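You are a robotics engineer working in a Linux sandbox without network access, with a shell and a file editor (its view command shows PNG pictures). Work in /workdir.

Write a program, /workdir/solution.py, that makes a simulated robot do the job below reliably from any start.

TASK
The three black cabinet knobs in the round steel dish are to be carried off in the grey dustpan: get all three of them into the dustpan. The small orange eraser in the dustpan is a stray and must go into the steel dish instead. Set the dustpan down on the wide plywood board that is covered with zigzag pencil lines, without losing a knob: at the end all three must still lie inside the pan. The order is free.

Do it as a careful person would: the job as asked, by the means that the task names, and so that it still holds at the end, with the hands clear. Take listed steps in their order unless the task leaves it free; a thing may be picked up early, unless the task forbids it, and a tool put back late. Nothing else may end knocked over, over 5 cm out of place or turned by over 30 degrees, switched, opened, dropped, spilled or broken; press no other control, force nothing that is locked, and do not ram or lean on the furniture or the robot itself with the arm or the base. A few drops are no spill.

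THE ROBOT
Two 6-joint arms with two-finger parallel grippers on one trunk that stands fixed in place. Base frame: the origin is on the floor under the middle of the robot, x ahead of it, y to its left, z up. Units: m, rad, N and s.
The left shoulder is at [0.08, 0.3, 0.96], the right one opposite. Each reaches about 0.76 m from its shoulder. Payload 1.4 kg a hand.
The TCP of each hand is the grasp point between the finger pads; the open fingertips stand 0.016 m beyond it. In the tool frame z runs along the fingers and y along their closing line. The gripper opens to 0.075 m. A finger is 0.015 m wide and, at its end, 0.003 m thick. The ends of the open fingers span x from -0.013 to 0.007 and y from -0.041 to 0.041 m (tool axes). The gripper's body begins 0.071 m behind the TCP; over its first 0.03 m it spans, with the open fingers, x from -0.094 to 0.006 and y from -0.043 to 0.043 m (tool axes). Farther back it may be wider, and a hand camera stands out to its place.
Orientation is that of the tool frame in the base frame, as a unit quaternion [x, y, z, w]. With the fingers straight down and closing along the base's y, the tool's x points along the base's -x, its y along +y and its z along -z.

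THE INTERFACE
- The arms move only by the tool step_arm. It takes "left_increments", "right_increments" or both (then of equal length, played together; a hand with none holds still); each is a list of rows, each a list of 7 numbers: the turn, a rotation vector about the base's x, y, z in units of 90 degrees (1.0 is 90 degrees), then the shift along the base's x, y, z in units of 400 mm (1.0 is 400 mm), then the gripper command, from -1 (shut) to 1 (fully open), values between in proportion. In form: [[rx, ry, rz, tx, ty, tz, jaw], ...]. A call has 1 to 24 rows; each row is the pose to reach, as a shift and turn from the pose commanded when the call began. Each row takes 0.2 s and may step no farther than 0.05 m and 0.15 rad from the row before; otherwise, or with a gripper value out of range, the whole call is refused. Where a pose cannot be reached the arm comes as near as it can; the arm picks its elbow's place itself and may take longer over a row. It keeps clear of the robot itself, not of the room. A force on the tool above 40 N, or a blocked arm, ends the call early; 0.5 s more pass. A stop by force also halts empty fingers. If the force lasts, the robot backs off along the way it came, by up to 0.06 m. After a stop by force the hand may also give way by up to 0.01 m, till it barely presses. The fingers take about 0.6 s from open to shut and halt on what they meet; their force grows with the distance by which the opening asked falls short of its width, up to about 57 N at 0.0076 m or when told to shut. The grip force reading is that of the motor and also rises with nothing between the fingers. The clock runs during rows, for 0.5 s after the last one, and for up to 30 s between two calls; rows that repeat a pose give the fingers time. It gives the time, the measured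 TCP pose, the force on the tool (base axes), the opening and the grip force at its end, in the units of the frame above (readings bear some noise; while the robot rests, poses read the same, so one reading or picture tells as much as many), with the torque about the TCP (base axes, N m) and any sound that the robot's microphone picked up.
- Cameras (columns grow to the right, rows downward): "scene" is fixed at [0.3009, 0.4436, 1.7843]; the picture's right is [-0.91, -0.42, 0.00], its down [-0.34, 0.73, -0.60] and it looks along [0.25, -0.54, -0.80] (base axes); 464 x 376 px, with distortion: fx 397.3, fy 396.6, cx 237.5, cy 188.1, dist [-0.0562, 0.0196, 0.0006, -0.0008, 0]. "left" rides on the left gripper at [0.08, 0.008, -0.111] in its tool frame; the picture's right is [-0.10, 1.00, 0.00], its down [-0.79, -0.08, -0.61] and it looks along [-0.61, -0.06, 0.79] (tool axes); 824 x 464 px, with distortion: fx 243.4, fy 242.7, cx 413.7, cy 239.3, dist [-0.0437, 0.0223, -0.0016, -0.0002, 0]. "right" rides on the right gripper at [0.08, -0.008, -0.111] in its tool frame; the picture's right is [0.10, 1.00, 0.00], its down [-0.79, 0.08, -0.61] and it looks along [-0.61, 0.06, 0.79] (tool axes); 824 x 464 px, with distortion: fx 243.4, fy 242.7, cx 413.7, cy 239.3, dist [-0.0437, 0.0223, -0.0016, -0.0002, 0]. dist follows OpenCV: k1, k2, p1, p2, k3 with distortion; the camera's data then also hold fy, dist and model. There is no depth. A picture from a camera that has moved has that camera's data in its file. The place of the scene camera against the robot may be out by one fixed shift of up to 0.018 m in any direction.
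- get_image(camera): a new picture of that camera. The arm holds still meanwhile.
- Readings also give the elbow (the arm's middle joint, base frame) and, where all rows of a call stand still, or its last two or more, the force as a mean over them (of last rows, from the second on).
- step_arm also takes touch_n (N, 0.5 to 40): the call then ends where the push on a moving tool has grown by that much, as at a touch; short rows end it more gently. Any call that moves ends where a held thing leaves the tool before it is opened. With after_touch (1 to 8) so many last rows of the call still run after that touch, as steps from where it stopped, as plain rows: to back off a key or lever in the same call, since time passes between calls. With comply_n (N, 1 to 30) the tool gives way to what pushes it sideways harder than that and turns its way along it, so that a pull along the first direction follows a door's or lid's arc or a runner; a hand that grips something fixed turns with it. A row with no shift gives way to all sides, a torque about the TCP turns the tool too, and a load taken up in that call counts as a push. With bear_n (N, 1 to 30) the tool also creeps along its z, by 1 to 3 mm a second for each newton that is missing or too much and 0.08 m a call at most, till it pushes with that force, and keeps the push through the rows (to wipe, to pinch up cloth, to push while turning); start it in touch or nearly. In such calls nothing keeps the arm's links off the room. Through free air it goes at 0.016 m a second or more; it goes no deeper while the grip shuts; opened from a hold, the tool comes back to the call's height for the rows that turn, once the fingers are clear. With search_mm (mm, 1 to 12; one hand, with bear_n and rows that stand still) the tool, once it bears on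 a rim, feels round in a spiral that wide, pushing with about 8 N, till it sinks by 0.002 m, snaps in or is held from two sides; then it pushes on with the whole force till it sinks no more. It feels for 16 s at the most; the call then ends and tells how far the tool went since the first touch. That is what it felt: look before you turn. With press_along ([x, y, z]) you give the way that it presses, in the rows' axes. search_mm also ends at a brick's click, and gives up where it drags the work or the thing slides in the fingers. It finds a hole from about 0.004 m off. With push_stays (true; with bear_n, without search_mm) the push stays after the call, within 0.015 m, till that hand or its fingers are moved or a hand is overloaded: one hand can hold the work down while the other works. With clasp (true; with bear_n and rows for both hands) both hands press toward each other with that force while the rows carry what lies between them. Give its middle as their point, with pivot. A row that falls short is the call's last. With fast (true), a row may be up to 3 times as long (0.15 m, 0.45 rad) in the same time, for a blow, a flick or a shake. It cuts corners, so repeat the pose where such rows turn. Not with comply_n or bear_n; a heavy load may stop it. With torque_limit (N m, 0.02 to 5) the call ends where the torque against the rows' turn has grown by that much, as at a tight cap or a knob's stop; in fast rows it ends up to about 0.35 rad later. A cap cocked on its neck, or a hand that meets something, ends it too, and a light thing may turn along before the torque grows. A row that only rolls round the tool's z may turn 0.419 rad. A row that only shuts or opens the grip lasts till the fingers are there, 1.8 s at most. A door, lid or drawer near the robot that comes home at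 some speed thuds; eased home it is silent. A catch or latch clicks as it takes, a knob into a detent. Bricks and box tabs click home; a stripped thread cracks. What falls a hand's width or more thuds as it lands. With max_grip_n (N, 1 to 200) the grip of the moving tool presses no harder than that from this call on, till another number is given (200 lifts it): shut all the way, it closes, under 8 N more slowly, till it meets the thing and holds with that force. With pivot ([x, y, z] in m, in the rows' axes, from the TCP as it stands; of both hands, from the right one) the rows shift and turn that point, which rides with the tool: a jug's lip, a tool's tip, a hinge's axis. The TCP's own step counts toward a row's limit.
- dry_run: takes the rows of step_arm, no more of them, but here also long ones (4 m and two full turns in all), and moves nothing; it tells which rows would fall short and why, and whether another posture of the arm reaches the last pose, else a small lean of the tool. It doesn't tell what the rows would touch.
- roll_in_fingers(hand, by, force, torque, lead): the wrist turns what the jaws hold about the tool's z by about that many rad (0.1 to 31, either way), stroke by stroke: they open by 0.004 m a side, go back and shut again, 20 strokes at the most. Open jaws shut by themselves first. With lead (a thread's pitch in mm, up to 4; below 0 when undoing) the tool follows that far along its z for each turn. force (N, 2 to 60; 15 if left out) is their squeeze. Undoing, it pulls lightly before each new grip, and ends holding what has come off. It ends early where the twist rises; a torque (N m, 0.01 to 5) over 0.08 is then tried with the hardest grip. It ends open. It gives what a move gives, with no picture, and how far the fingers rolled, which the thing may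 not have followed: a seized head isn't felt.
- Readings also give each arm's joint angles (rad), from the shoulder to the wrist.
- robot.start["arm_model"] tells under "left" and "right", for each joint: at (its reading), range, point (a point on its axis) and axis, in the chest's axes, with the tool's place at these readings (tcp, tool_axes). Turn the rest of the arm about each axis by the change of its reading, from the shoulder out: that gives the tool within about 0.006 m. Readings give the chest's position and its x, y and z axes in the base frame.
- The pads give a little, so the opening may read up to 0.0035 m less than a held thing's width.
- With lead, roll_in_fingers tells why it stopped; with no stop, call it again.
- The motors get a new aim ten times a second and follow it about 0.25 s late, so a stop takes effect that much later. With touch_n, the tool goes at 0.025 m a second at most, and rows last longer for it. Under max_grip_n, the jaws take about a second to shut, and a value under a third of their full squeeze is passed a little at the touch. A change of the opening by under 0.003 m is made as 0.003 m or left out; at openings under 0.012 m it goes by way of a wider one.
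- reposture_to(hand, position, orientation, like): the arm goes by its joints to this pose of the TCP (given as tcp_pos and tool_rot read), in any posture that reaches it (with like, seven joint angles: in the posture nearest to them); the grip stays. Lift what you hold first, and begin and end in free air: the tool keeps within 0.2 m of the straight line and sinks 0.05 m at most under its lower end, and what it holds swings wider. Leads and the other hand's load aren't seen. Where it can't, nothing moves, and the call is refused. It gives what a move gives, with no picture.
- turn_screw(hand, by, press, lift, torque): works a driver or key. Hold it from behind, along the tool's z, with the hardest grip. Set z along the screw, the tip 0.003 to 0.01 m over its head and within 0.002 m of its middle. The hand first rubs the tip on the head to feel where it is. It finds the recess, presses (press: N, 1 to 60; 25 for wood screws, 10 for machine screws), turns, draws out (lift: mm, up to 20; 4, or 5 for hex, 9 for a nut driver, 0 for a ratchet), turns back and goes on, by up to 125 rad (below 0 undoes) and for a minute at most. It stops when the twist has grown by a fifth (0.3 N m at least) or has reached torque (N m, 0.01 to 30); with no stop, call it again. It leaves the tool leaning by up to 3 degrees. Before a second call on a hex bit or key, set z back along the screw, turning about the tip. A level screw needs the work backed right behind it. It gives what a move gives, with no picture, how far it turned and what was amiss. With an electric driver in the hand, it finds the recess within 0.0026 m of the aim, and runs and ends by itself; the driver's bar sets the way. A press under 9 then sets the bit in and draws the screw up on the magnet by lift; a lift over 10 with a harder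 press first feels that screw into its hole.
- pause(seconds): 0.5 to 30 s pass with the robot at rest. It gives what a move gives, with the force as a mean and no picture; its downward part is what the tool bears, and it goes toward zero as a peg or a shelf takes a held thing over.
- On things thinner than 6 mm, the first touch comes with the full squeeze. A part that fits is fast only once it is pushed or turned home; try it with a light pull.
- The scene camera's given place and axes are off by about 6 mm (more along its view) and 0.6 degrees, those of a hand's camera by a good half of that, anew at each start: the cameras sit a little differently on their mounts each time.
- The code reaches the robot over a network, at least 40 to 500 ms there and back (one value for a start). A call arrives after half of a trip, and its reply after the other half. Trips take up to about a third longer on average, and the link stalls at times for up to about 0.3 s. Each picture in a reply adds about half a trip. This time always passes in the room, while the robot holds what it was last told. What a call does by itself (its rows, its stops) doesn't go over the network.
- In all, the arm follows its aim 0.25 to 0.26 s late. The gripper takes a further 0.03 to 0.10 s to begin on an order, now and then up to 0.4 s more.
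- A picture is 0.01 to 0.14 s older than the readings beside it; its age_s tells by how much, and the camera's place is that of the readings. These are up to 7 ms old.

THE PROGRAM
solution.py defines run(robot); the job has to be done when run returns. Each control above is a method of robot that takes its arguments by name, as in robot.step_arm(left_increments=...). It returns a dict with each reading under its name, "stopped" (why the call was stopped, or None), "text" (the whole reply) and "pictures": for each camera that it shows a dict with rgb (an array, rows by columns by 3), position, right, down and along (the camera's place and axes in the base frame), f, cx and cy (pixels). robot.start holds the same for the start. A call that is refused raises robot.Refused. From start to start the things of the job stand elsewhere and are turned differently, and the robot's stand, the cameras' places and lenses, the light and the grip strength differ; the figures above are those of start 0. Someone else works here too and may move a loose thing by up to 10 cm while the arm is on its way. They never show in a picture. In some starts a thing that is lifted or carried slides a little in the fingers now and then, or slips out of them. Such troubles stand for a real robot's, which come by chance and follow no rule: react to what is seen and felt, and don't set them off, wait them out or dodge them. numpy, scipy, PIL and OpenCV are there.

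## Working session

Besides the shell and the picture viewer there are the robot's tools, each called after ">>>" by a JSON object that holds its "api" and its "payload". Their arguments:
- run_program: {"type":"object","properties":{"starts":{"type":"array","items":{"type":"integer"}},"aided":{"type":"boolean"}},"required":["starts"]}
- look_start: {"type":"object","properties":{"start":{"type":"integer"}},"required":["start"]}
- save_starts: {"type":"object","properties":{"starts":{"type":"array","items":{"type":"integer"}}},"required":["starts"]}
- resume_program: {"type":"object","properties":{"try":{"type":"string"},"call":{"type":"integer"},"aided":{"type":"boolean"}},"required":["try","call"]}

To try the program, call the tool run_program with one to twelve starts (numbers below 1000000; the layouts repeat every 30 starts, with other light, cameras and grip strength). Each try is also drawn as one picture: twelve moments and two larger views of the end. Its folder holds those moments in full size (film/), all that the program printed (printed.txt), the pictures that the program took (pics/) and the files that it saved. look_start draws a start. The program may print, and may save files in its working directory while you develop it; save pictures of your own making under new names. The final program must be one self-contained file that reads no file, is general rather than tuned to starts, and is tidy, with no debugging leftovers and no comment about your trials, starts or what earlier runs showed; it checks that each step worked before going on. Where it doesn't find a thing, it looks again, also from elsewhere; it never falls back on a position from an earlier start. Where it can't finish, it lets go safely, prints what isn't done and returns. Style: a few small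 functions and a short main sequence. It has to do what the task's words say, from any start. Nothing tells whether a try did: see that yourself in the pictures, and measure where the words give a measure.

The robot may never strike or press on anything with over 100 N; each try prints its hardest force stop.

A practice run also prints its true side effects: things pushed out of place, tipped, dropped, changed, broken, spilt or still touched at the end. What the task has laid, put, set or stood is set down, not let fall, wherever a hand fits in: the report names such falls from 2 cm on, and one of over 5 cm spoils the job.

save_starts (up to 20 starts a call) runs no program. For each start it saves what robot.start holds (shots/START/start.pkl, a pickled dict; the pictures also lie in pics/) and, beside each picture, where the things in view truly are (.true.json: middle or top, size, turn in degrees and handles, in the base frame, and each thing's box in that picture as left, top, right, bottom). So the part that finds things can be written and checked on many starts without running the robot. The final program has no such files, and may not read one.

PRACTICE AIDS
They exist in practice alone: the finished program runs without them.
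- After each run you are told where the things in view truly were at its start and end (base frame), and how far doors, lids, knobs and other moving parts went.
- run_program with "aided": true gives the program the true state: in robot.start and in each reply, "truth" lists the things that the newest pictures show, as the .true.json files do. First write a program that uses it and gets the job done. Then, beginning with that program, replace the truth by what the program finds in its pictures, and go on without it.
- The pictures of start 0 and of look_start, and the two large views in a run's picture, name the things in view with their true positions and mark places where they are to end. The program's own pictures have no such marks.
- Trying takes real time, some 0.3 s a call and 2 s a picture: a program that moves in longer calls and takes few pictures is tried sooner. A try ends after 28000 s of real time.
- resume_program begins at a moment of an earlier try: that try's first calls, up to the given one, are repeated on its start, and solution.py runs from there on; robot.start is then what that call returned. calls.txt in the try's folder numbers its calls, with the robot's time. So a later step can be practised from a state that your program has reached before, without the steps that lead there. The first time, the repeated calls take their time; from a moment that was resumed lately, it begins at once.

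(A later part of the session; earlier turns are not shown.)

```bash
cd /workdir; sed -n 420,1000p dev/final.py
```

```text
                self.lost.add(worst)
        view.aim(self.state[0])

    def candidates(self, view, name):
        """Rough (camera error, pose) pairs for a thing from all over the bench."""
        places = grid(np.arange(.42, .84, .012), view.eye[1] + np.arange(-.42, .42, .012), [BENCH], YAWS[name])
        if name == 'pan':
            places[:, 2] += FLOOR['board'] * self.holds('board', places)
        tilts = [0] if self.known else [-.07, 0, .07]
        for error in self.state[0] + grid([0], [0], [0], tilts, tilts, [0]):
            view.aim(error)
            for k in peaks(places, view.likeness(name, places), 8 if self.known else 2, 0.1):
                for jitter in range(3 if name == 'board' else 1):
                    x, y, z, yaw = places[k] + RANDOM.normal(0, [.006, .006, 0, .05]) * jitter
                    yield error, np.array([x, y, z, 0, 0, yaw])

    def search(self, view, name):
        """Looks for a thing anew and takes the best fit if it is a good one."""
        best, row = None, ROW[name]
        for error, pose in self.candidates(view, name):
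            state, cov = self.loosened(name, pose, 0.05)
            view.aim(error)
            outline = self.in_sight(view, name, pose)
            if len(outline) < 0.25 * len(OUTLINES[name]):
                continue
            state, cov, quality = fit(view, {row: outline}, state, cov, [.02, .015, .01, .006, .004, .002, .002],
                                      np.r_[[error], state[1:]])
            likeness = view.likeness(name, state[None, row, [0, 1, 2, 5]])[0]
            if quality[row] > 0.78 and likeness > 0.3 and (best is None or quality[row] + likeness / 2 > best[0]):
                best = quality[row] + likeness / 2, state, cov
        if best:
            self.state, self.cov = best[1:]
            self.known.add(name)
            self.seen.add(name)
        view.aim(self.state[0])

    def holds(self, name, points):
        """Whether points lie over the floor of pan or dish, or over the board."""
        x, y, _ = local(self[name], points).T
        inside = {'pan': (abs(x + .005) < .085) & (abs(y) < .119), 'dish': np.hypot(x, y) < .06,
                  'board': (abs(x) < .15) & (abs(y) < .1)}
        return inside[name] & (name in self.known)

    def ground(self, places):
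        height = np.full(len(places), BENCH)
        for name, floor in FLOOR.items():
            over = self.holds(name, places)
            height[over] = at(self[name], local(self[name], places[over]) * [1, 1, 0] + floor * UP)[:, 2]
        return height

    def walls(self):
        """The walls of pan and dish as narrow panels."""
        for name in self.known & set(WALLS):
            top, foot = (at(self[name], WALLS[name][0] * factor) for factor in (1, WALLS[name][1]))
            yield from np.stack([top, np.roll(top, 1, 0), np.roll(foot, 1, 0), foot], 1)

    def places(self, view, name, centre, reach):
        """Places about a centre, clear of walls, where a spot of a part's colour shows; each in every posture."""
        spots = grid(*(centre[k] + np.arange(-reach[k], reach[k], 0.002) for k in (0, 1)), [BENCH], [0])
        spots[:, 2] = self.ground(spots)
        spots = spots[np.argsort(-view.likeness(name, spots))[:max(300, len(spots) // 50)], :3]
        spots = spots[cdist(spots[:, :2], np.array([*self.walls()])[:, 3, :2]).min(1) > 0.0115]
        return np.c_[np.repeat(spots, len(POSTURES[name]), 0), np.tile(POSTURES[name], (len(spots), 1))]

    def parts(self, view, name, centre, reach):
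        """The knobs, or the eraser, that the picture shows; each one found hides what lies behind it."""
        kind, step, shape, least = MARKS[name]
        view.screen(self.walls())
        places, found = self.places(view, name, centre, reach), []
        pairs = shape(places, view.eye)
        while len(places) and len(found) < COUNT[name]:
            scores = view.votes(kind, step, *pairs, unseen=0.45) - 0.08 * (places[:, 4] > 0)
            k = scores.argmax()
            if scores[k] < least:
                break
            near = (abs(places - places[k]) < [.008, .008, .002, .6, .1]).all(1)
            found.append(Part(name, np.average(places, 0, near * (scores - scores[k] + 0.08).clip(0)), scores[k]))
            view.hide(pairs[0][k])
        return found

    def rests_in(self, part, *names):
        return any(self.holds(name, part.place) for name in names)

    def refind(self, view, part):
        """A part's exact place, or None if it is no longer about where it was."""
        found = self.parts(view, part.name, part.place, (0.02, 0.02))
        return next((new for new in found if np.hypot(*(new.place - part.place)[:2]) < 0.014), None)


# ---------------------------------------------------------------- moving

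def turned(yaw, tilt):
    """The tool's orientation with the fingers down, leaning forward by tilt in the direction yaw."""
    return Rot.from_euler('ZY', [yaw, np.pi - tilt])


def yaw_and_tilt(turn):
    x, y, z = turn.apply(UP)
    return np.arctan2(y, x), np.arccos(-z)


class Arm:
    """One arm, steered by where its fingertips truly are."""

    def __init__(self, robot, hand):
        self.robot, self.hand, self.reply = robot, hand, robot.start
        self.shoulder = np.array([0.06, 0.3 if hand == 'left' else -0.3])
        self.tracker, self.lookouts = Tracker(), LOOKOUTS[hand]
        self.opening, self.load = OPEN, None
        tcp, turn = self.reading()
        self.camera = turn.inv().apply(robot.start['pictures'][hand]['position'] - tcp)
        self.finger_shift = np.zeros(3)

    @property
    def width(self):
        return self.reply[self.hand + '_grip_width']

    def reading(self):
        return np.array(self.reply[self.hand + '_tcp_pos']), Rot.from_quat(self.reply[self.hand + '_tool_rot'])

    def pose(self):
        (tcp, read), error = self.reading(), self.tracker.state[0]
        turn = rotation(error) * read
        return tcp + read.apply(self.camera) + error[:3] + turn.apply(TIP + self.finger_shift - self.camera), turn

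    def reading_for(self, tip, turn):
        error = self.tracker.state[0]
        read = rotation(error).inv() * turn
        return tip - turn.apply(TIP + self.finger_shift - self.camera) - error[:3] - read.apply(self.camera), read

    def heading(self, point):
        return np.arctan2(*(point[:2] - self.shoulder)[::-1])

    def stretch(self, tip, turn):
        """The distance from shoulder to wrist at a pose."""
        tcp, read = self.reading_for(tip, turn)
        wrist, axis = tcp - read.apply([.0438, 0, .1664]), read.apply(UP)
        out = wrist[:2] - self.shoulder
        link = np.array([axis[:2] @ out / np.linalg.norm(out), axis[2]])
        return np.linalg.norm([np.linalg.norm(out) - .02, wrist[2] - .96] - .074 * link / np.linalg.norm(link))

    def lean(self, stops, least, most=0.77, reach=REACH):
        """The orientation for the first (tip, yaw), tilted just enough to reach them all."""
        for tilt in np.linspace(least, max(least, most), 16):
            if all(self.stretch(tip, turned(yaw, tilt)) < reach for tip, yaw in stops):
                break
        return turned(stops[0][1], tilt)

    def step(self, shift, spin, row=0.03, **options):
        """Sends one call; False if it was stopped."""
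        n = int(np.clip(np.ceil(max(np.linalg.norm(shift) / row, np.linalg.norm(spin) / 0.1)), 1, 24))
        last = np.r_[spin / (np.pi / 2), shift / 0.4]
        rows = [np.r_[last * k / n, 2 * self.opening / OPEN - 1].tolist() for k in range(1, n + 1)]
        self.reply = self.robot.step_arm(**{self.hand + '_increments': rows}, **options)
        return not self.reply['stopped']

    def move(self, tip, turn, row=0.03):
        (tcp, read), (now, facing) = self.reading_for(np.array(tip), turn), self.reading()
        return self.step(tcp - now, (read * facing.inv()).as_rotvec(), row)

    def travel(self, tip, turn, row=0.03):
        """A move that keeps any small surplus of height, since the arm sags after a downward correction."""
        surplus = self.pose()[0][2] - tip[2]
        return self.move(tip + UP * (surplus if 0 < surplus < 0.03 else 0), turn, row)

    def rise(self, height, turn=None, row=0.02):
        tip, now = self.pose()
        tip[2], (yaw, tilt) = height, yaw_and_tilt(now)
        turn = self.lean([(tip, yaw)], tilt, 0.9, REACH + 0.005) if turn is None else turn
        for _ in range(5):
            if self.pose()[0][2] > height - 0.005 or not self.move(tip, turn, row):
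                break

    def lower(self, tip, turn, beyond=0.0, give=0.012):
        """Goes down in ever shorter steps until the tip is there or borne; returns how far above it ended."""
        allowed, lost = 0.045, 0
        for _ in range(25):
            gap = self.pose()[0][2] - tip[2]
            down = np.clip(0.65 * gap, 0.004, 0.03)
            if gap < 0.0015 - beyond or lost > allowed or not self.move(tip + UP * (gap - down), turn, 0.012):
                break
            sunk = gap + tip[2] - self.pose()[0][2]
            allowed, lost = (give, 0) if sunk > 0.3 * down else (allowed, lost + down - sunk)
        return self.pose()[0][2] - tip[2]

    def grip(self, opening, force=200):
        self.opening = opening
        self.step(np.zeros(3), np.zeros(3), max_grip_n=force)
        return self.width

    def holding(self):
        if self.load and self.width < (0.001 if self.load.name == 'pan' else 0.006):
            print('The', self.load.name, 'slipped out of the fingers.')
            self.load = None
        return self.load is not None

    def release(self):
        self.grip(min(OPEN, max(0.034, self.width + 0.015)))
        self.load = None

    def go_to_lookout(self, number=0):
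        x, y, z, yaw = self.lookouts[number]
        self.rise(self.clearance())
        self.opening = OPEN
        self.move((x, y, z), turned(yaw, 0.42))

    def clearance(self):
        """A height at which the hand and its load pass over the rims of pan and dish."""
        return max(BENCH, self.tracker['pan'][2]) + 0.072

    def picture(self):
        return View(self.robot.get_image(camera=self.hand)['pictures'][self.hand])

    def look(self):
        view, (tcp, read) = self.picture(), self.reading()
        for side in (1, -1):
            view.hide(tcp + read.apply(finger(self.width, side)[:, 0] + self.finger_shift))
        if self.load and self.load.name != 'pan':
            view.hide(tcp + read.apply(TIP + self.finger_shift + grid([-.026, .026], [-.018, .018], [-.02, .024])))
        self.tracker.follow(view)
        return view

    def start(self):
        """Lifts the hand over the bench and measures where the camera sees its fingers."""
        tip, turn = self.pose()
        self.move((min(tip[0], 0.38), tip[1], BENCH + 0.085), turn)
        self.go_to_lookout()
        tcp, read = self.reading()
        prior = np.array([np.zeros(6), [*tcp, 0, 0, 0]])
        cov = np.diag(np.square([1e-5] * 6 + [.004] * 3 + [1e-5] * 3))
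        outline = fingers(self.width) @ read.as_matrix().T
        state, _, quality = fit(self.picture(), {1: outline}, prior, cov, [.008, .005, .003, .002, .001], prior)
        if quality[1] > 0.6:
            self.finger_shift = read.inv().apply(state[1, :3] - tcp)


# ---------------------------------------------------------------- the job

def merged(parts, counts):
    """The best sightings, one for each thing and no more of a kind than there are."""
    kept = []
    for part in sorted(parts, key=lambda part: -part.score):
        same = [other for other in kept if other.name == part.name]
        if len(same) < counts[part.name] and all(np.hypot(*(part.place - o.place)[:2]) > 0.018 for o in same):
            kept.append(part)
    return kept


def survey(arm, things, counts):
    """Looks from one lookout after another until the things and the counted parts are found."""
    tracker, parts, found = arm.tracker, [], set()
    tracker.unsettle(0.01)
    for number in range(len(arm.lookouts)):
        arm.go_to_lookout(number)
        view = arm.look()
        for name in things:
            if name not in tracker.seen and name not in found:
                tracker.search(view, name)
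        found |= tracker.seen
        if tracker.seen and found >= set(things):
            parts += [part for name in counts if counts[name]
                      for part in tracker.parts(view, name, (0.65, view.eye[1]), (0.18, 0.32))]
            parts = merged(parts, counts)
            if len(parts) == sum(counts.values()):
                break
    if not found >= set(things):
        raise Unfinished('cannot find the ' + ' and the '.join(set(things) - found))
    return parts


def approach(arm, target, update):
    """Comes near a (tip, turn) in stages and updates it from a picture at each; None if that fails."""
    up, back = 0.062, 0.025
    for _ in range(5):
        tip, turn = target
        yaw = yaw_and_tilt(turn)[0]
        stop = tip - towards(yaw, back) + up * UP
        arrived = (arm.travel if up > 0.05 else arm.move)(stop, turn)
        target = update(arm.look()) if arrived else None
        if target is None or up < 0.05 and np.hypot(*(target[0] - tip + stop - arm.pose()[0])[:2]) < 0.007:
            break
        up, back = 0.034, 0.006
    return target


def reached(arm, target, slack):
    """Lowers the open fingers to a target; False if something kept them off it."""
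    return target is not None and arm.lower(*target) < slack and np.hypot(*(arm.pose()[0] - target[0])[:2]) < 0.007


def bodies(parts):
    return [spread(BODIES['tipped knob' if part.place[4] else part.name], part.place[None])[0] for part in parts]


def grasp(arm, part, grip):
    """The (tip, turn) that takes a part with a grip; a tipped knob is taken by its head."""
    yaw, tilt = part.place[3:]
    tip, heading = part.place[:3] + grip.offset - towards(yaw, 0.005 * np.sin(tilt)), arm.heading(part.place)
    steepest = 0.77 if part.place[2] > BENCH + 0.001 else 0.88
    return tip, arm.lean([(tip + 0.02 * UP, heading + grip.slant)], 0.5, steepest)


def knob_grips(part, heading):
    """(offset, opening, width, awkwardness) of the grips by the head and, on an upright knob, by the stem."""
    yaw, tipped = part.place[3], np.sin(part.place[4])
    askew = tipped * np.sin(2 * (heading - yaw))
    yield 0.005 * (1 + tipped) * UP, 0.044 + 0.004 * tipped, 0.0315, 3 * askew ** 2
    if not tipped:
        yield 0.016 * UP, 0.03, 0.0315, 4


def eraser_grips(part, heading, wall_side):
    """The same by the eraser's ends or sides; a grip of no width only rakes its near end away from a wall."""
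    yaw, height = part.place[3], 0.007 * UP
    across, askew = np.sin(heading - yaw), np.sin(2 * (heading - yaw))
    if abs(across) > 0.98:
        for ahead in (0.01, -0.01):
            yield towards(yaw, ahead) + height, OPEN, 0.063, 2 + 3 * askew ** 2 + (ahead < 0)
    if abs(across) < 0.65:
        for ahead in (0, -0.012, 0.012):
            yield towards(yaw, ahead) + height, 0.037 + 0.03 * abs(across), 0.0228, 3 * askew ** 2 + abs(ahead) / 0.015
    if 0.45 < wall_side * across < 0.75:
        rake = towards(yaw, -0.025) + towards(yaw + np.pi / 2, 0.005 * wall_side) - towards(heading, 0.008)
        yield rake - towards(heading + np.pi / 2, wall_side * OPEN / 2) + height, OPEN, 0, 4


def grips_for(arm, part):
    """All grips on a part, slanted and set aside from the plain ones, each with how awkward it is."""
    wall_side = np.sign(local(arm.tracker['pan'], part.place)[1])
    for slant, aside in grid(np.linspace(-1.2, 1.2, 17), [0, -.0035, .0035]):
        heading = arm.heading(part.place) + slant
        plain = knob_grips(part, heading) if part.name == 'knob' else eraser_grips(part, heading, wall_side)
        for offset, opening, width, awkward in plain:
            grip = Grip(slant, offset + towards(heading + np.pi / 2, aside), opening, width)
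            yield grip, awkward + (slant / 0.8) ** 2 + abs(aside) / 0.005


def choose_grip(arm, part, others, spice):
    """The grip that leaves the fingers most room and stays in reach, and its cost; spice varies the choice."""
    tracker = arm.tracker
    tops = np.concatenate([at(tracker[name], BODIES[('in ' if tracker.rests_in(part, name) else 'by ') + name])
                           for name in tracker.known & set(WALLS)] + bodies(others))

    def cost(grip):
        tip, turn = grasp(arm, part, grip)
        between = grid([0], np.linspace(-.5, .5, 15) * grip.opening, [.016])
        hand = tip + turn.apply(np.r_[fingers(grip.opening)[:, 0], between, CAMERA_CASE] - TIP)
        room = np.hypot(cdist(hand[:, :2], tops[:, :2]), np.maximum(0, hand[:, 2:] - tops[:, 2])).min(1)
        crowding = np.exp(-(room / 0.005) ** 2 - (hand[:, 2] - tip[2]) / 0.04).sum()
        return crowding + max(0, arm.stretch(tip, turn) - REACH) / 0.003

    rated = [(grip, awkward + cost(grip)) for grip, awkward in grips_for(arm, part)]
    return min(rated, key=lambda pair: pair[1] + spice * RANDOM.random())


def pick(arm, part, grip):
    """Takes a knob or the eraser and lifts it; False unless it, and nothing else, came up."""
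    def update(view):
        new = None if arm.tracker.lost & set(WALLS) else arm.tracker.refind(view, part)
        return new and grasp(arm, new, grip)

    arm.opening = grip.opening
    target = approach(arm, grasp(arm, part, grip), update)
    if reached(arm, target, 0.007):
        if 0.008 < arm.grip(0, 30) < grip.width:
            tip, turn = arm.pose()
            arm.load = Load(part.name, (tip - target[0] + grip.offset)[2], yaw_and_tilt(turn)[1], (tip, turn))
        else:
            arm.release()
    arm.rise(arm.clearance())
    if arm.holding():
        arm.look()
    return arm.holding() and not arm.tracker.lost & set(WALLS)


def frame_of(tracker, home):
    return tracker[home] if home else RELAY


def free_spot(arm, home, others):
    """A point on the floor of a home, in its own frame, that is clear of other parts and easy to reach."""
    spots = {'pan': grid(np.arange(-.04, .041, .01), np.arange(-.07, .071, .01), [FLOOR['pan']]),
             'dish': grid([-.008], [0, -.025, .025], [FLOOR['dish']]), None: grid([0], [0, -.05, .05], [0])}[home]
    cloud = np.concatenate([[(9, 9, 9)]] + bodies(others))

    def merit(spot):
        point = at(frame_of(arm.tracker, home), spot)
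        strain = max(0, arm.stretch(point + 0.03 * UP, turned(arm.heading(point), 0.66)) - REACH)
        return min(cdist([point[:2]], cloud[:, :2]).min(), 0.037) - strain + 0.05 * spot[0] - 0.03 * abs(spot[1])

    return max(spots, key=merit)


def cross_gap(arm, home):
    """Carries the load from one container over to the other where they stand closest."""
    dish = arm.tracker['dish'][:3]
    way = unit((arm.tracker['pan'][:3] - dish) * [1, 1, 0])
    for distance in (0.02, 0.15) if home == 'pan' else (0.15, 0.02):
        tip = dish + distance * way + [0.005, 0, arm.clearance() - BENCH]
        if arm.holding():
            arm.travel(tip, arm.lean([(tip, arm.heading(tip))], arm.load.tilt), 0.045)


def put(arm, others):
    """Sets the load down in its home, or between the arms if that is too far; keeps it if the place is amiss."""
    tracker, load = arm.tracker, arm.load
    home = HOME[load.name] if HOME[load.name] in tracker.known else None
    spot = free_spot(arm, home, others)

    def aim():
        tip = at(frame_of(tracker, home), spot) + load.height * UP
        return tip, arm.lean([(tip + 0.02 * UP, arm.heading(tip))], load.tilt)

    if tracker.known >= set(WALLS):
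        cross_gap(arm, home)
    if arm.holding():
        target = approach(arm, aim(), lambda view: aim() if arm.holding() and home not in tracker.lost else None)
        if target and arm.lower(*target, beyond=0.005) < 0.012:
            arm.release()


def put_back(arm):
    """Returns whatever the hand still holds to where it was taken."""
    if arm.holding():
        tip, turn = arm.load.origin
        arm.rise(arm.clearance())
        arm.travel(np.r_[tip[:2], arm.clearance()], turn, 0.02)
        arm.lower(tip, turn, beyond=0.005)
        arm.release()


def next_pick(arm, parts, tried):
    """The next (part, grip) worth trying. A part wedged on the bench waits until the pan has gone."""
    def tries(part):
        return sum(np.hypot(*(part.place - place)[:2]) < 0.025 for place in tried)

    tracker = arm.tracker
    for part in sorted(parts, key=lambda part: (tries(part) // 2, part.name != 'knob', part.place[0])):
        at_relay = HOME[part.name] not in tracker.known and part.place[1] * np.sign(arm.shoulder[1]) < 0.07
        too_far = arm.stretch(*grasp(arm, part, PLAIN_GRIP)) > REACH + 0.015
        if tracker.rests_in(part, HOME[part.name]) or at_relay or too_far or tries(part) > 3:
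            continue
        grip, cost = choose_grip(arm, part, [other for other in parts if other is not part], 2 * tries(part))
        if cost < WEDGED or tracker.rests_in(part, 'pan', 'dish') or not tracker.known >= set(WALLS):
            return part, grip
    return None, None


def sort_parts(arm, things, counts):
    """Brings the parts within reach towards their homes; returns how many of each kind were last seen at home."""
    tried = []
    for _ in range(20):
        parts = survey(arm, things, counts)
        part, grip = next_pick(arm, parts, tried)
        if part is None:
            break
        if pick(arm, part, grip):
            put(arm, [other for other in parts if other is not part])
        tried.append(part.place)
        put_back(arm)
    return Counter(part.name for part in parts if arm.tracker.rests_in(part, HOME[part.name]))


def pan_goal(tracker):
    """The pan's pose on the board, turned a little so that the gripped wall comes nearer to the arm."""
    return np.array([*tracker['board'][:3] + [-0.02, 0, FLOOR['board']], 0, 0, -0.3])


def take_pan(arm, spot):
    """Pinches the pan's right wall at a spot; False if the fingers did not close on it."""
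    tracker = arm.tracker

    def aim():
        stops = [(at(pose, spot) * [1, 1, 0] + (BENCH + 0.08) * UP, pose[5])
                 for pose in (tracker['pan'], pan_goal(tracker))]
        return at(tracker['pan'], spot), arm.lean(stops, 0.52, 0.9, REACH + 0.008)

    arm.opening = 0.034
    target = approach(arm, aim(), lambda view: aim() if 'pan' in tracker.seen else None)
    if reached(arm, target, 0.008):
        if 0.001 < arm.grip(0) < 0.008:
            arm.load = Load('pan', spot[2], yaw_and_tilt(target[1])[1], arm.pose())
        else:
            arm.release()
    return arm.holding()


def carry_pan(arm):
    """Carries the held pan low and level to the board and sets it down; False unless the board bore it."""
    tracker, (tip, turn) = arm.tracker, arm.pose()
    start = tracker['pan'] * [1, 1, 1, 0, 0, 1]
    held_at, level = local(tracker['pan'], tip), Rot.from_rotvec([0.035, -0.017, 0])
    held_turn = rotation(tracker['pan']).inv() * turn
    tracker.pan_lifted = tracker.pan_held = True
    for share in np.linspace(0, 1, 7):
        way = pan_goal(tracker) - start
        pose = start + way * [share ** 3 if way[0] > 0 else share, share, 0, 0, 0, share]
        pose[2] = BENCH + 0.04
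        if share == 0:
            arm.rise(at(pose, held_at)[2], rotation(pose) * level * held_turn, 0.008)
        elif not arm.move(at(pose, held_at), rotation(pose) * level * held_turn, 0.012):
            break
        tracker['pan'][:] = pose
        if not arm.holding():
            break
        view = arm.look()
        if 'board' in tracker.lost and share < 0.7:
            tracker.search(view, 'board')
    pose[2], gap = pan_goal(tracker)[2], 1
    if arm.holding():
        gap = arm.lower(at(pose, held_at), rotation(pose) * held_turn, beyond=0.03, give=0.022)
    arm.release()
    tracker.pan_held = False
    tracker.state, tracker.cov = tracker.loosened('pan', pose, 0.008)
    arm.lookouts = sorted(arm.lookouts, key=lambda lookout: np.hypot(*(lookout[:2] - pose[:2])))
    return abs(gap) < 0.009


def pan_on_board(tracker):
    """Whether the pan lies level with its middle well within the board."""
    middle = at(tracker['pan'], circle(0.05, 0, 12) + [0.02, 0, 0])
    return tracker.holds('board', middle).all() and np.hypot(*tracker['pan'][3:5]) < 0.06


def deliver_pan(arm):
    """Carries the pan until it is seen to lie on the board."""
    things, misses = ['pan', 'board'], 0
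    for _ in range(8):
        survey(arm, things, {})
        if pan_on_board(arm.tracker):
            return
        taken = take_pan(arm, WALL_GRIPS[misses // 2 % 3])
        misses = 0 if taken else misses + 1
        things = ['pan'] if taken and carry_pan(arm) else ['pan', 'board']
    raise Unfinished('the dustpan does not lie on the board')


def step_aside(arm):
    """Lifts the hand clear of the bench and of the other arm."""
    if arm.pose()[0][2] < BENCH + 0.15:
        arm.go_to_lookout()
    arm.move((0.42, 1.2 * arm.shoulder[1], 1.09), turned(0, 0.42))


def gather_strays(left, right, erasers):
    """Counts the knobs in the delivered pan; the arms pass any part that went astray by way of the bench."""
    left.tracker.known.remove('pan')
    for _ in range(3):
        knobs = sort_parts(right, ['pan'], {'knob': 3, 'eraser': 1 - erasers})['knob']
        if knobs < 3 or not erasers:
            step_aside(right)
            erasers = sort_parts(left, ['dish'], {'knob': 3 - knobs, 'eraser': 1})['eraser']
            step_aside(left)
        if knobs == 3 and erasers:
            return
    raise Unfinished(f'only {knobs} of 3 knobs are seen in the dustpan and {erasers} of 1 eraser in the dish')


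def run(robot):
    left, right = Arm(robot, 'left'), Arm(robot, 'right')
    try:
        left.start()
        right.start()
        at_home = sort_parts(left, ['pan', 'dish'], COUNT)
        step_aside(left)
        deliver_pan(right)
        gather_strays(left, right, at_home['eraser'])
    except (Unfinished, robot.Refused) as reason:
        print('Not done:', reason)
        for arm in (left, right):
            put_back(arm)
            step_aside(arm)
```

```bash
cd /workdir; cat dev/wrap.py; cat dev/stray.py; cat dev/tr.sh dev/key.sh; ls runs | tail -20; cat runs/017_start12/printed.txt | tail -20
```

```text
# ======================= dev wrapper (not part of the final program) =======================
import pickle as _pk, sys as _sys, time as _time, traceback as _tb
_T = []; _LOG = []; _TRUE = {}; _CALL = [0]; _Q = []
_NAMES = {'dustpan': 'pan', 'steel parts dish': 'dish', 'penciled shelf panel': 'board', 'cabinet knob': 'knob', 'eraser': 'eraser'}
def _w(*a): _T.append(' '.join(str(x) for x in a))
def _r(v, k=1000): return np.round(np.array(v, float) * k).astype(int).tolist()
def _stack():
    f = _sys._getframe(2); out = []
    while f:
        if not f.f_code.co_name.startswith(('_', '<')) and f.f_globals is globals() and f.f_code.co_name not in ('run', 'sort_parts', 'deliver_pan', 'move'): out.append(f.f_code.co_name)
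        f = f.f_back
    return '/'.join(out[::-1])
def _truth(o):
    cur = {}
    for t in o.get('truth') or []:
        if t['name'] in _NAMES and 'centre' in t: cur.setdefault(_NAMES[t['name']], []).append(t)
    out = []
    for n, ts in cur.items():
        for t in ts:
            key = (n, tuple(t['centre']), t['tilt'])
            if key not in _SHOWN: _SHOWN.add(key); out.append('%s %s y%d t%d' % (n, _r(t['centre']), t['yaw'], t['tilt']))
    if out: _w('      TRUE', '; '.join(out))
    _TRUE.update(cur); return cur
_SHOWN = set()
_step, _look, _search, _picture, _best, _refind, _lower, _run = Arm.step, Arm.look, Tracker.search, Arm.picture, Tracker.best_fit, Tracker.refind, Arm.lower, run
def _nstep(s, shift, spin, row=0.03, **kw):
    ok = _step(s, shift, spin, row, **kw); _CALL[0] += 1; o = s.reply; h = s.hand; p, r = s.pose()
    extra = [l[:150] for l in o['text'].split('\n') if not l.startswith(('left_', 'right_', 'time_s', 'chest', 'truth')) and 'joints allow' not in l]
    _w(_CALL[0], '%.0fs' % o['time_s'], h[0], _stack(), 'd', _r(shift), 'at', _r(p), _r(yaw_and_tilt(r), 57.3), 'F', _r(o[h + '_force'], 1), 'Tx', o[h + '_wrist_torque'][0], 'w', s.width, 'q4 %.2f' % o[h + '_joint angles'][3], o['stopped'] or '', extra or '')
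    return ok
def _npicture(s):
    o = s.robot.get_image(camera=s.hand); _CALL[0] += 1; p = o['pictures'][s.hand]; s._o = o
    _LOG.append(dict(call=_CALL[0], hand=s.hand, tag=_stack(), truth=o.get('truth'), reply={k: v for k, v in s.reply.items() if k != 'pictures'},
                     pic={k: v for k, v in p.items() if k != 'rgb'}, before=_pk.dumps(s.tracker.__dict__), shift=s.finger_shift.copy(), load=s.load and s.load.name))
    return View(p)
def _state(t): return ' '.join('%s%s %s y%d t%d' % (n, '' if n in t.seen else '!' if n in t.lost else '?', _r(t[n][:3]), t[n][5] * 57.3, np.hypot(*t[n][3:5]) * 57.3) for n in sorted(t.known))
def _nlook(s):
    _Q.clear(); t0 = _time.time(); v = _look(s); t = s.tracker; _LOG[-1]['after'] = t.state.copy()
    _w(_CALL[0], '   LOOK', _Q, 'err', _r(t.state[0, :3]), _r(t.state[0, 3:], 573), _state(t), '%.1fs' % (_time.time() - t0)); _truth(s._o)
    return v
def _nbest(s, view, outlines):
    b = _best(s, view, outlines); _Q.append({' PDB'[k]: (round(float(q), 2), len(outlines[k])) for k, q in b[2].items()}); return b
def _nsearch(s, view, name):
    _search(s, view, name); _LOG[-1]['after'] = s.state.copy(); _w('      SEARCH', name, name in s.seen, _state(s))
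_parts = Tracker.parts
def _nparts(s, view, name, centre, reach):
    f = _parts(s, view, name, centre, reach); _w('      FIND', name, _r(centre[:2]) if reach[0] < .1 else '', '->', ' '.join('%s y%d t%d %.2f;' % (_r(p.place[:3]), p.place[3] * 57.3, p.place[4] * 57.3, p.score) for p in f) or 'None'); return f
def _nlower(s, *a, **k):
    g = _lower(s, *a, **k); _w('      LOWERED', _r(s.pose()[0] - a[0]))
    if 'truth' in s.robot.start: _npicture(s); _truth(s._o)
    return g
Arm.step, Arm.look, Tracker.search, Arm.picture, Tracker.best_fit, Tracker.parts, Arm.lower = _nstep, _nlook, _nsearch, _npicture, _nbest, _nparts, _nlower
_choose = choose_grip
def choose_grip(arm, part, others, spice):
    g = _choose(arm, part, others, spice); _w('      GRIP', part.name, _r(part.place[:3]), 'slant %.2f' % g[0].slant, _r(g[0].offset), 'open', _r(g[0].opening), 'cost %.1f' % g[1]); return g
def run(robot):
    t0 = _time.time(); _truth(robot.start)
    try: _run(robot)
    except Exception: print(_tb.format_exc()[-900:])
    finally:
        open('trace.txt', 'w').write('\n'.join(_T)); _pk.dump(_LOG, open('log2.pkl', 'wb'))
        print('calls', _CALL[0], 'real %.0fs' % (_time.time() - t0), 'lost', sum('!' in l for l in _T if 'LOOK' in l), 'picks', sum('pick/grip' in l for l in _T), 'backs', sum('put_back/release' in l for l in _T), 'searches', sum('SEARCH' in l for l in _T), 'far', sum('out of reach' in l for l in _T))


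# ======================= dev experiment: lose the first knob beside the dish =======================
_put = put; _LOST = []
def put(arm, others):
    if _LOST: return _put(arm, others)
    _LOST.append(1); seed = int(arm.robot.start['pictures']['left']['rgb'].sum()); x = (-.048, .05, .065)[seed % 3]
    tip = arm.tracker['dish'][:3] + [x, -.071, .072]; turn = arm.lean([(tip - .02 * UP, arm.heading(tip))], arm.load.tilt)
    arm.travel(tip, turn); arm.lower(tip - .03 * UP, turn); arm.grip(.04); arm.load = None
    _npicture(arm); print('TEST DROP', x, [(_r(np.array(t['centre']) - arm.tracker['dish'][:3]), t['tilt']) for t in arm._o['truth'] if 'knob' in t['name']])
#!/bin/bash
# tr.sh RUN FROM TO : trace between calls
awk -v a=$2 -v b=$3 '{ if ($1 ~ /^[0-9]+$/) c=$1; if (c>=a && c<=b) print }' /workdir/runs/$1/trace.txt | sed 's/approach/app/;s/go_to_lookout/lookout/;s/left hand out of reach, approached as far as the arm can//;s/, /,/g;s/np.float64//g' | cut -c1-${4:-185}
#!/bin/bash
# key.sh RUN pattern : key lines
grep -E "$2" runs/$1/trace.txt | sed 's/, /,/g;s/knob \[[^;]*;* *//g;s/dish \[[^;]*//;s/ F \[/ F[/;s/Tx.* w / w /;s/ q4.*//;s/^ *//' | grep -v '^TRUE *$' | cut -c1-${3:-130}
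015_start118
015_start119
015_start120
015_start121
015_start122
015_start123
016_start10
016_start13
016_start15
016_start19
016_start21
016_start24
016_start28
016_start29
017_start12
017_start15
017_start19
017_start21
017_start23
017_start26
TEST DROP -0.048 [([-29, 29, 26], 0), ([-73, -41, 12], 108), ([21, 4, 26], 0)]
Not done: only 2 of 3 knobs are seen in the dustpan and 1 of 1 eraser in the dish
calls 318 real 591s lost 1 picks 6 backs 1 searches 5 far 1
```

```bash
cd /workdir; wc -l runs/017_start*/trace.txt; cut -c1-220 runs/017_start12/trace.txt | grep -v "MOVE\|STEP" | head -150
```

```text
   436 runs/017_start12/trace.txt
   460 runs/017_start15/trace.txt
   381 runs/017_start19/trace.txt
   339 runs/017_start21/trace.txt
   386 runs/017_start23/trace.txt
   423 runs/017_start26/trace.txt
  2425 total
      TRUE knob [540, 265, 926] y0 t0; knob [540, 215, 926] y0 t0; knob [590, 240, 926] y0 t0; pan [598, 30, 932] y-180 t0; eraser [600, 100, 909] y0 t0; dish [565, 240, 921] y0 t0; board [580, -299, 909] y-86 t0
1 2s l start d [0, 0, 112] at [306, 298, 979] [-154, 1] F [-2, 1, -4] Tx 0.0 w 0.0751 q4 1.70  
2 4s l start/go_to_lookout d [129, -77, 110] at [441, 220, 1098] [-8, 25] F [5, 0, 5] Tx 0.0 w 0.0751 q4 0.90  
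4 6s r start d [-18, 0, 112] at [379, -303, 980] [-157, 1] F [0, 0, -2] Tx -0.01 w 0.0751 q4 1.34  
5 8s r start/go_to_lookout d [56, 102, 109] at [439, -202, 1097] [8, 25] F [-7, -3, -7] Tx 0.05 w 0.0751 q4 0.89  
7 9s l survey/go_to_lookout d [2, -5, -10] at [439, 221, 1093] [-8, 24] F [-3, 2, -2] Tx -0.06 w 0.0751 q4 0.92  
8    LOOK [] err [0, 0, 0] [0, 0, 0]  1.6s
      SEARCH pan True pan [557, 32, 900] y-1 t0
      SEARCH dish True dish [572, 242, 900] y-1 t0 pan [557, 32, 900] y-1 t0
      FIND knob  -> [545, 266, 914] y0 t0 0.80; [543, 216, 914] y0 t0 0.80; [595, 240, 914] y0 t0 0.68;
      FIND eraser  -> [591, 100, 903] y-10 t0 0.98;
      GRIP knob [543, 216, 914] slant 0.90 [0, 0, 5] open 44 cost 2.2
9 14s l pick/approach/travel d [89, -22, -111] at [527, 200, 979] [42, 28] F [-10, 5, -5] Tx -0.09 w 0.044 q4 0.80  
10    LOOK [{'D': (0.93, 39), 'P': (0.89, 73)}] err [2, -1, 3] [-10, 6, -8] dish [569, 236, 900] y-2 t0 pan [550, 28, 900] y-3 t0 2.4s
      FIND knob [543, 216] -> [542, 213, 914] y0 t0 0.70;
11 16s l pick/approach d [8, 12, -28] at [535, 205, 946] [43, 28] F [11, -5, 3] Tx -0.02 w 0.044 q4 0.98  
12    LOOK [{'D': (0.95, 35), 'P': (0.89, 66)}] err [2, -1, 1] [-13, 6, -8] dish [569, 237, 900] y-3 t0 pan [550, 29, 900] y-3 t0 1.6s
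      FIND knob [543, 216] -> [540, 212, 914] y0 t0 0.57;
13 18s l pick/reached/lower d [6, 8, -16] at [541, 214, 928] [41, 29] F [7, -2, 2] Tx 0.01 w 0.044 q4 1.07  
14 19s l pick/reached/lower d [-1, -2, -6] at [540, 214, 923] [41, 29] F [10, -4, 3] Tx 0.01 w 0.044 q4 1.11  
15 20s l pick/reached/lower d [0, -2, -4] at [540, 212, 922] [40, 29] F [7, -2, 3] Tx -0.03 w 0.044 q4 1.12  
16 21s l pick/reached/lower d [0, 0, -4] at [540, 212, 922] [41, 29] F [0, 0, 1] Tx -0.07 w 0.044 q4 1.12  
17 22s l pick/reached/lower d [0, 0, -4] at [540, 212, 922] [41, 29] F [-7, 3, -1] Tx 0.03 w 0.044 q4 1.12  
18 23s l pick/reached/lower d [0, 0, -4] at [540, 213, 922] [41, 29] F [-4, 2, 1] Tx 0.05 w 0.044 q4 1.12  
      LOWERED [0, 1, 3]
20 25s l pick/grip d [0, 0, 0] at [540, 212, 921] [41, 29] F [-9, 4, 1] Tx -0.01 w 0.0296 q4 1.11  
21 26s l pick/rise d [0, 0, 51] at [538, 213, 964] [42, 28] F [-7, 2, -6] Tx 0.01 w 0.0296 q4 0.89  
22 27s l pick/rise d [2, -1, 8] at [541, 213, 972] [41, 29] F [-2, 1, -1] Tx 0.02 w 0.0296 q4 0.83  
23    LOOK [{'D': (0.95, 36), 'P': (0.89, 65)}] err [2, -1, 1] [-8, 3, -9] dish [569, 236, 900] y-3 t0 pan [549, 29, 900] y-3 t0 1.8s
      TRUE knob [542, 215, 977] y0 t0
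24 30s l put/travel d [-24, -46, -1] at [523, 165, 964] [-16, 27] F [10, -2, 2] Tx 0.05 w 0.0296 q4 1.21  
25 32s l put/lower d [-2, 0, -14] at [522, 163, 953] [-16, 29] F [6, -1, 2] Tx 0.03 w 0.0296 q4 1.32  
26 32s l put/lower d [-1, 2, -7] at [522, 164, 952] [-16, 30] F [4, -2, 3] Tx 0.04 w 0.0296 q4 1.35  
27 34s l put/lower d [-1, 1, -7] at [522, 164, 952] [-16, 30] F [4, -1, 4] Tx 0.06 w 0.0296 q4 1.35  
      LOWERED [1, -1, 10]
      TRUE knob [519, 165, 954] y-58 t1; knob [590, 240, 927] y0 t0
29 35s l put/grip d [0, 0, 0] at [522, 164, 952] [-17, 30] F [0, 0, 3] Tx 0.0 w 0.0396 q4 1.36  
31 36s l survey/go_to_lookout/rise d [0, 0, 20] at [519, 164, 967] [-17, 29] F [2, 0, 0] Tx -0.05 w 0.0396 q4 1.28  
32 37s l survey/go_to_lookout/rise d [2, -1, 5] at [519, 165, 967] [-18, 29] F [-2, 0, -2] Tx 0.02 w 0.0396 q4 1.28  
33 38s l survey/go_to_lookout/rise d [2, -1, 5] at [521, 164, 970] [-17, 30] F [-1, 0, -2] Tx 0.02 w 0.0396 q4 1.27  
34 40s l survey/go_to_lookout d [-80, 55, 121] at [444, 216, 1088] [-9, 24] F [-4, 0, -5] Tx -0.05 w 0.0747 q4 0.95  
35    LOOK [{'D': (0.9, 48), 'P': (0.9, 175)}] err [0, 0, 0] [-12, 4, -13] dish [569, 238, 900] y-3 t0 pan [552, 28, 900] y-2 t0 1.7s
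      TRUE knob [496, 195, 912] y112 t108
      FIND knob  -> [544, 263, 914] y0 t0 0.81; [593, 235, 914] y0 t0 0.69; [498, 194, 900] y180 t107 0.57;
      FIND eraser  -> [586, 96, 903] y-3 t0 1.00;
      GRIP knob [498, 194, 900] slant 0.45 [1, -3, 10] open 48 cost 19.5
      GRIP knob [544, 263, 914] slant -0.60 [0, 0, 5] open 44 cost 1.0
36 44s l pick/approach/travel d [82, 65, -108] at [520, 281, 991] [-38, 29] F [2, -2, 2] Tx 0.02 w 0.0437 q4 1.19  
37    LOOK [{'D': (0.91, 41), 'P': (0.9, 137)}] err [0, -1, -2] [-13, 0, -10] dish [569, 241, 900] y-3 t0 pan [554, 30, 900] y-2 t0 2.1s
      FIND knob [544, 263] -> [543, 265, 914] y0 t0 0.73;
38 46s l pick/approach d [18, -12, -36] at [540, 273, 953] [-39, 29] F [-6, 1, 0] Tx 0.02 w 0.0437 q4 1.19  
39    LOOK [{'D': (0.94, 37), 'P': (0.85, 107)}] err [1, -1, -3] [-12, -1, -10] dish [568, 240, 900] y-3 t0 pan [554, 30, 900] y-2 t0 1.7s
      FIND knob [544, 263] -> [542, 265, 914] y0 t0 0.66;
40 47s l pick/reached/lower d [2, -8, -22] at [543, 264, 934] [-39, 29] F [0, 0, 3] Tx 0.0 w 0.0437 q4 1.24  
41 48s l pick/reached/lower d [-1, 1, -9] at [542, 264, 923] [-39, 29] F [3, 0, 2] Tx -0.04 w 0.0437 q4 1.29  
42 49s l pick/reached/lower d [0, 1, -4] at [542, 264, 921] [-39, 29] F [-9, 1, -1] Tx 0.01 w 0.0437 q4 1.29  
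43 50s l pick/reached/lower d [0, 1, -4] at [543, 265, 921] [-38, 29] F [1, 0, 4] Tx 0.03 w 0.0437 q4 1.30  
44 51s l pick/reached/lower d [-1, 0, -4] at [543, 264, 920] [-38, 29] F [3, 1, 6] Tx 0.07 w 0.0437 q4 1.30  
      LOWERED [1, -1, 1]
46 53s l pick/grip d [0, 0, 0] at [545, 265, 920] [-38, 29] F [0, 1, 5] Tx -0.02 w 0.0296 q4 1.30  
47 54s l pick/rise d [0, 0, 52] at [540, 267, 958] [-39, 27] F [-7, 0, -3] Tx 0.02 w 0.0296 q4 1.11  
48 56s l pick/rise d [5, -1, 14] at [545, 265, 966] [-38, 28] F [-5, 0, -4] Tx -0.02 w 0.0296 q4 1.08  
49 56s l pick/rise d [0, 0, 6] at [545, 265, 968] [-38, 29] F [-4, 0, -4] Tx 0.01 w 0.0296 q4 1.07  
50    LOOK [{'D': (0.89, 36), 'P': (0.89, 127)}] err [1, 0, -2] [-10, -5, -13] dish [567, 240, 900] y0 t0 pan [555, 30, 900] y-2 t0 1.6s
      TRUE knob [542, 266, 973] y1 t1
51 59s l put/put/cross_gap/travel d [26, -47, 3] at [571, 222, 982] [-9, 30] F [-11, 2, -6] Tx -0.04 w 0.0296 q4 0.90  
52 60s l put/put/cross_gap/travel d [-8, -131, -1] at [562, 90, 983] [-22, 34] F [6, -2, 3] Tx 0.01 w 0.0296 q4 0.79  
53 62s l put/put/approach/travel d [-10, -49, 0] at [553, 42, 972] [-27, 36] F [11, -6, 4] Tx 0.05 w 0.0296 q4 0.85  
54    LOOK [{'D': (0.95, 14), 'P': (0.92, 117)}] err [-3, 0, -5] [-12, 3, 1] dish [570, 242, 900] y3 t0 pan [560, 34, 900] y-1 t0 1.6s
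      TRUE knob [549, 41, 974] y11 t6
55 64s l put/put/approach d [24, -9, -24] at [575, 32, 958] [-27, 41] F [7, -4, 3] Tx 0.04 w 0.0296 q4 0.90  
56    LOOK [{'P': (0.86, 114)}] err [-4, -1, -5] [-11, -2, -1] dish? [570, 243, 900] y3 t0 pan [562, 35, 900] y-1 t0 1.8s
      TRUE knob [572, 29, 962] y10 t11
57 65s l put/put/lower d [9, 3, -30] at [578, 34, 923] [-27, 38] F [-8, 4, -3] Tx 0.01 w 0.0296 q4 0.89  
58 66s l put/put/lower d [4, 0, -9] at [585, 33, 918] [-27, 39] F [2, -2, 1] Tx 0.03 w 0.0296 q4 0.92  
59 67s l put/put/lower d [-2, 1, -5] at [585, 33, 911] [-27, 40] F [1, -1, 1] Tx 0.06 w 0.0296 q4 0.95  
60 68s l put/put/lower d [-3, 1, -4] at [585, 33, 911] [-27, 40] F [6, -4, 3] Tx 0.11 w 0.0296 q4 0.96  
61 69s l put/put/lower d [-3, 1, -4] at [585, 33, 911] [-27, 40] F [8, -4, 4] Tx 0.09 w 0.0296 q4 0.97  
62 70s l put/put/lower d [-3, 1, -4] at [585, 33, 910] [-27, 40] F [3, -2, 3] Tx -0.02 w 0.0296 q4 0.97  
63 71s l put/put/lower d [-2, 1, -4] at [585, 33, 910] [-27, 40] F [1, -2, 3] Tx 0.04 w 0.0296 q4 0.97  
      LOWERED [3, -1, 0]
      TRUE knob [585, 30, 917] y10 t2
65 73s l put/put/release/grip d [0, 0, 0] at [585, 32, 910] [-27, 40] F [1, -1, 2] Tx -0.01 w 0.0448 q4 0.98  
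66 74s l survey/go_to_lookout/rise d [0, 0, 62] at [574, 40, 945] [-27, 39] F [-2, 0, -3] Tx -0.07 w 0.0448 q4 0.88  
67 75s l survey/go_to_lookout/rise d [10, -7, 27] at [584, 34, 972] [-27, 43] F [-3, 1, -3] Tx -0.04 w 0.0448 q4 0.81  
68 78s l survey/go_to_lookout d [-141, 185, 120] at [442, 217, 1094] [-9, 25] F [-3, 1, -5] Tx -0.07 w 0.0747 q4 0.80  
69    LOOK [{'D': (0.91, 48), 'P': (0.9, 175)}] err [0, 0, -4] [-14, -1, 2] dish [569, 242, 900] y3 t0 pan [559, 36, 900] y-1 t0 2.1s
      TRUE knob [586, 32, 916] y10 t0; pan [598, 32, 932] y-180 t0; eraser [600, 102, 909] y0 t0
      FIND knob  -> [583, 35, 903] y0 t0 0.76; [592, 241, 914] y0 t0 0.72; [499, 199, 900] y180 t107 0.58;
      FIND eraser  -> [590, 105, 903] y-2 t0 1.00;
      GRIP knob [499, 199, 900] slant 0.30 [0, 0, 10] open 48 cost 22.2
      GRIP knob [592, 241, 914] slant 0.00 [0, 0, 5] open 44 cost 0.0
70 82s l pick/approach/travel d [121, 26, -115] at [562, 247, 988] [-6, 29] F [-9, 1, -4] Tx -0.04 w 0.0437 q4 0.91  
71    LOOK [{'D': (0.9, 48), 'P': (0.86, 110)}] err [1, 0, 0] [-15, 2, 1] dish [567, 241, 900] y3 t0 pan [558, 37, 900] y-1 t0 1.6s
      FIND knob [592, 241] -> [592, 243, 914] y0 t0 0.71;
72 83s l pick/approach d [24, -3, -38] at [585, 244, 954] [-6, 29] F [-9, 2, -3] Tx -0.01 w 0.0437 q4 0.90  
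73    LOOK [{'D': (0.96, 44), 'P': (0.86, 102)}] err [1, -1, -3] [-17, -1, 2] dish [567, 243, 900] y6 t0 pan [558, 38, 900] y0 t0 2.2s
      FIND knob [592, 241] -> [589, 243, 914] y0 t0 0.70;
74 85s l pick/reached/lower d [3, 0, -22] at [594, 243, 938] [-6, 30] F [0, 0, 4] Tx 0.01 w 0.0437 q4 0.94  
75 86s l pick/reached/lower d [-5, 0, -12] at [590, 242, 921] [-6, 28] F [8, -1, 5] Tx -0.05 w 0.0437 q4 0.99  
76 87s l pick/reached/lower d [-1, 0, -4] at [590, 242, 920] [-6, 29] F [6, -1, 5] Tx -0.08 w 0.0437 q4 1.04  
      LOWERED [1, 0, 1]
78 89s l pick/grip d [0, 0, 0] at [590, 242, 920] [-6, 29] F [3, 0, 3] Tx -0.06 w 0.0296 q4 1.04  
79 90s l pick/rise d [0, 0, 52] at [587, 242, 959] [-6, 30] F [3, 0, 0] Tx -0.03 w 0.0296 q4 0.87  
80 92s l pick/rise d [3, 0, 12] at [590, 242, 974] [-6, 31] F [5, 0, 1] Tx -0.02 w 0.0296 q4 0.81  
81    LOOK [{'D': (0.93, 33), 'P': (0.86, 100)}] err [2, -1, -5] [-18, -1, 3] dish [567, 242, 900] y2 t0 pan [558, 38, 900] y0 t0 1.6s
      TRUE knob [590, 240, 980] y0 t1
82 93s l put/put/cross_gap/travel d [-20, -20, 0] at [571, 224, 963] [-8, 28] F [12, -1, 3] Tx -0.01 w 0.0296 q4 0.91  
83 94s l put/put/cross_gap/travel d [-7, -131, 7] at [563, 94, 986] [-22, 36] F [-11, 5, -6] Tx -0.05 w 0.0296 q4 0.88  
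84 96s l put/put/approach/travel d [-57, -43, 0] at [508, 49, 977] [-30, 28] F [-5, 5, -5] Tx -0.03 w 0.0296 q4 0.87  
85    LOOK [{'D': (0.95, 20), 'P': (0.92, 129)}] err [-2, 1, -4] [-8, 6, 13] dish [568, 243, 900] y3 t0 pan [562, 39, 900] y0 t0 1.7s
      TRUE knob [504, 47, 981] y-23 t2
86 97s l put/put/approach d [23, -11, -31] at [525, 41, 954] [-29, 30] F [-4, 3, 1] Tx 0.04 w 0.0296 q4 0.89  
87    LOOK [{'D': (0.96, 16), 'P': (0.89, 123)}] err [-3, 0, -3] [-9, 5, 11] dish [569, 244, 900] y3 t0 pan [563, 39, 900] y0 t0 1.7s
      TRUE knob [524, 34, 960] y-23 t1
88 99s l put/put/lower d [9, 0, -29] at [533, 39, 927] [-29, 29] F [0, 0, 1] Tx 0.04 w 0.0296 q4 0.92  
89 100s l put/put/lower d [0, 1, -11] at [534, 39, 916] [-29, 29] F [-1, 1, 1] Tx 0.02 w 0.0296 q4 0.94  
90 101s l put/put/lower d [-1, 1, -4] at [535, 39, 911] [-29, 29] F [6, -3, 4] Tx 0.01 w 0.0296 q4 0.97  
91 102s l put/put/lower d [-2, 1, -4] at [535, 39, 911] [-29, 30] F [5, -3, 4] Tx 0.01 w 0.0296 q4 1.00  
92 103s l put/put/lower d [-2, 1, -4] at [535, 39, 911] [-29, 31] F [6, -4, 5] Tx 0.02 w 0.0296 q4 1.03  
93 104s l put/put/lower d [-2, 0, -4] at [534, 39, 910] [-29, 30] F [-11, 5, 0] Tx -0.01 w 0.0296 q4 1.02  
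94 105s l put/put/lower d [-1, 1, -4] at [534, 38, 910] [-29, 30] F [-9, 5, 0] Tx -0.03 w 0.0296 q4 1.00  
      LOWERED [1, -1, 0]
      TRUE knob [535, 33, 917] y-23 t0
96 106s l put/put/release/grip d [0, 0, 0] at [535, 39, 910] [-29, 30] F [-2, 1, 3] Tx 0.01 w 0.0448 q4 1.00  
97 108s l survey/go_to_lookout/rise d [0, 0, 62] at [527, 44, 946] [-28, 29] F [3, -2, -2] Tx -0.03 w 0.0448 q4 0.87  
98 109s l survey/go_to_lookout/rise d [7, -5, 26] at [536, 38, 971] [-29, 33] F [9, -6, 3] Tx 0.04 w 0.0448 q4 0.79  
99 112s l survey/go_to_lookout d [-93, 181, 120] at [443, 219, 1094] [-9, 24] F [5, -2, 2] Tx -0.07 w 0.0747 q4 0.82  
100    LOOK [{'D': (0.88, 48), 'P': (0.9, 176)}] err [-1, 0, -2] [-13, 1, 10] dish [569, 244, 900] y3 t0 pan [561, 40, 900] y0 t0 1.6s
      TRUE knob [535, 33, 916] y-23 t0
      FIND knob  -> [535, 40, 903] y0 t0 0.78; [586, 39, 903] y0 t0 0.76; [499, 202, 900] y180 t107 0.60;
      FIND eraser  -> [592, 109, 903] y-3 t0 1.00;
      GRIP knob [499, 202, 900] slant 0.30 [0, 0, 10] open 48 cost 23.0
      GRIP eraser [592, 109, 903] slant 0.30 [0, 0, 7] open 37 cost 0.1
101 115s l pick/approach/travel d [120, -109, -124] at [560, 117, 976] [-2, 36] F [-6, 3, -3] Tx 0.05 w 0.0377 q4 0.97  
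102    LOOK [{'D': (0.96, 36), 'P': (0.9, 123)}] err [1, 2, -4] [-17, 2, 4] dish [567, 241, 900] y2 t0 pan [559, 37, 900] y0 t0 2.1s
      FIND eraser [592, 109] -> [591, 105, 903] y0 t0 1.00;
103 117s l pick/approach d [23, -12, -30] at [586, 106, 947] [-3, 36] F [-9, 4, -2] Tx 0.02 w 0.0377 q4 0.89  
104    LOOK [{'D': (0.95, 29), 'P': (0.9, 116)}] err [0, 1, -3] [-17, 1, 4] dish [567, 242, 900] y2 t0 pan [559, 36, 900] y0 t0 1.7s
      FIND eraser [592, 109] -> [591, 105, 903] y-1 t0 1.00;
105 119s l pick/reached/lower d [5, 0, -24] at [594, 103, 930] [-3, 37] F [0, -1, 1] Tx 0.06 w 0.0377 q4 0.91  
106 120s l pick/reached/lower d [-2, 2, -13] at [592, 104, 914] [-3, 36] F [-3, 1, 0] Tx -0.01 w 0.0377 q4 0.95  
107 121s l pick/reached/lower d [-1, 1, -4] at [592, 103, 911] [-3, 36] F [6, -4, 3] Tx 0.02 w 0.0377 q4 0.98  
      LOWERED [1, -2, 0]
109 123s l pick/grip d [0, 0, 0] at [593, 103, 911] [-3, 36] F [-4, 2, 1] Tx -0.01 w 0.0211 q4 0.99  
110 124s l pick/rise d [0, 0, 61] at [589, 105, 953] [-3, 37] F [-1, 1, -3] Tx -0.07 w 0.0211 q4 0.83  
111 125s l pick/rise d [3, -1, 19] at [592, 105, 977] [-3, 40] F [6, -2, 1] Tx -0.02 w 0.0211 q4 0.83  
112    LOOK [{'D': (0.96, 27), 'P': (0.92, 114)}] err [0, 1, -4] [-17, 1, 4] dish [567, 241, 900] y2 t0 pan [559, 37, 900] y0 t0 1.7s
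      TRUE eraser [601, 101, 975] y-3 t3
113 128s l put/put/cross_gap/travel d [-26, -11, -1] at [568, 89, 976] [-23, 37] F [2, 0, 0] Tx -0.03 w 0.0211 q4 0.92  
```

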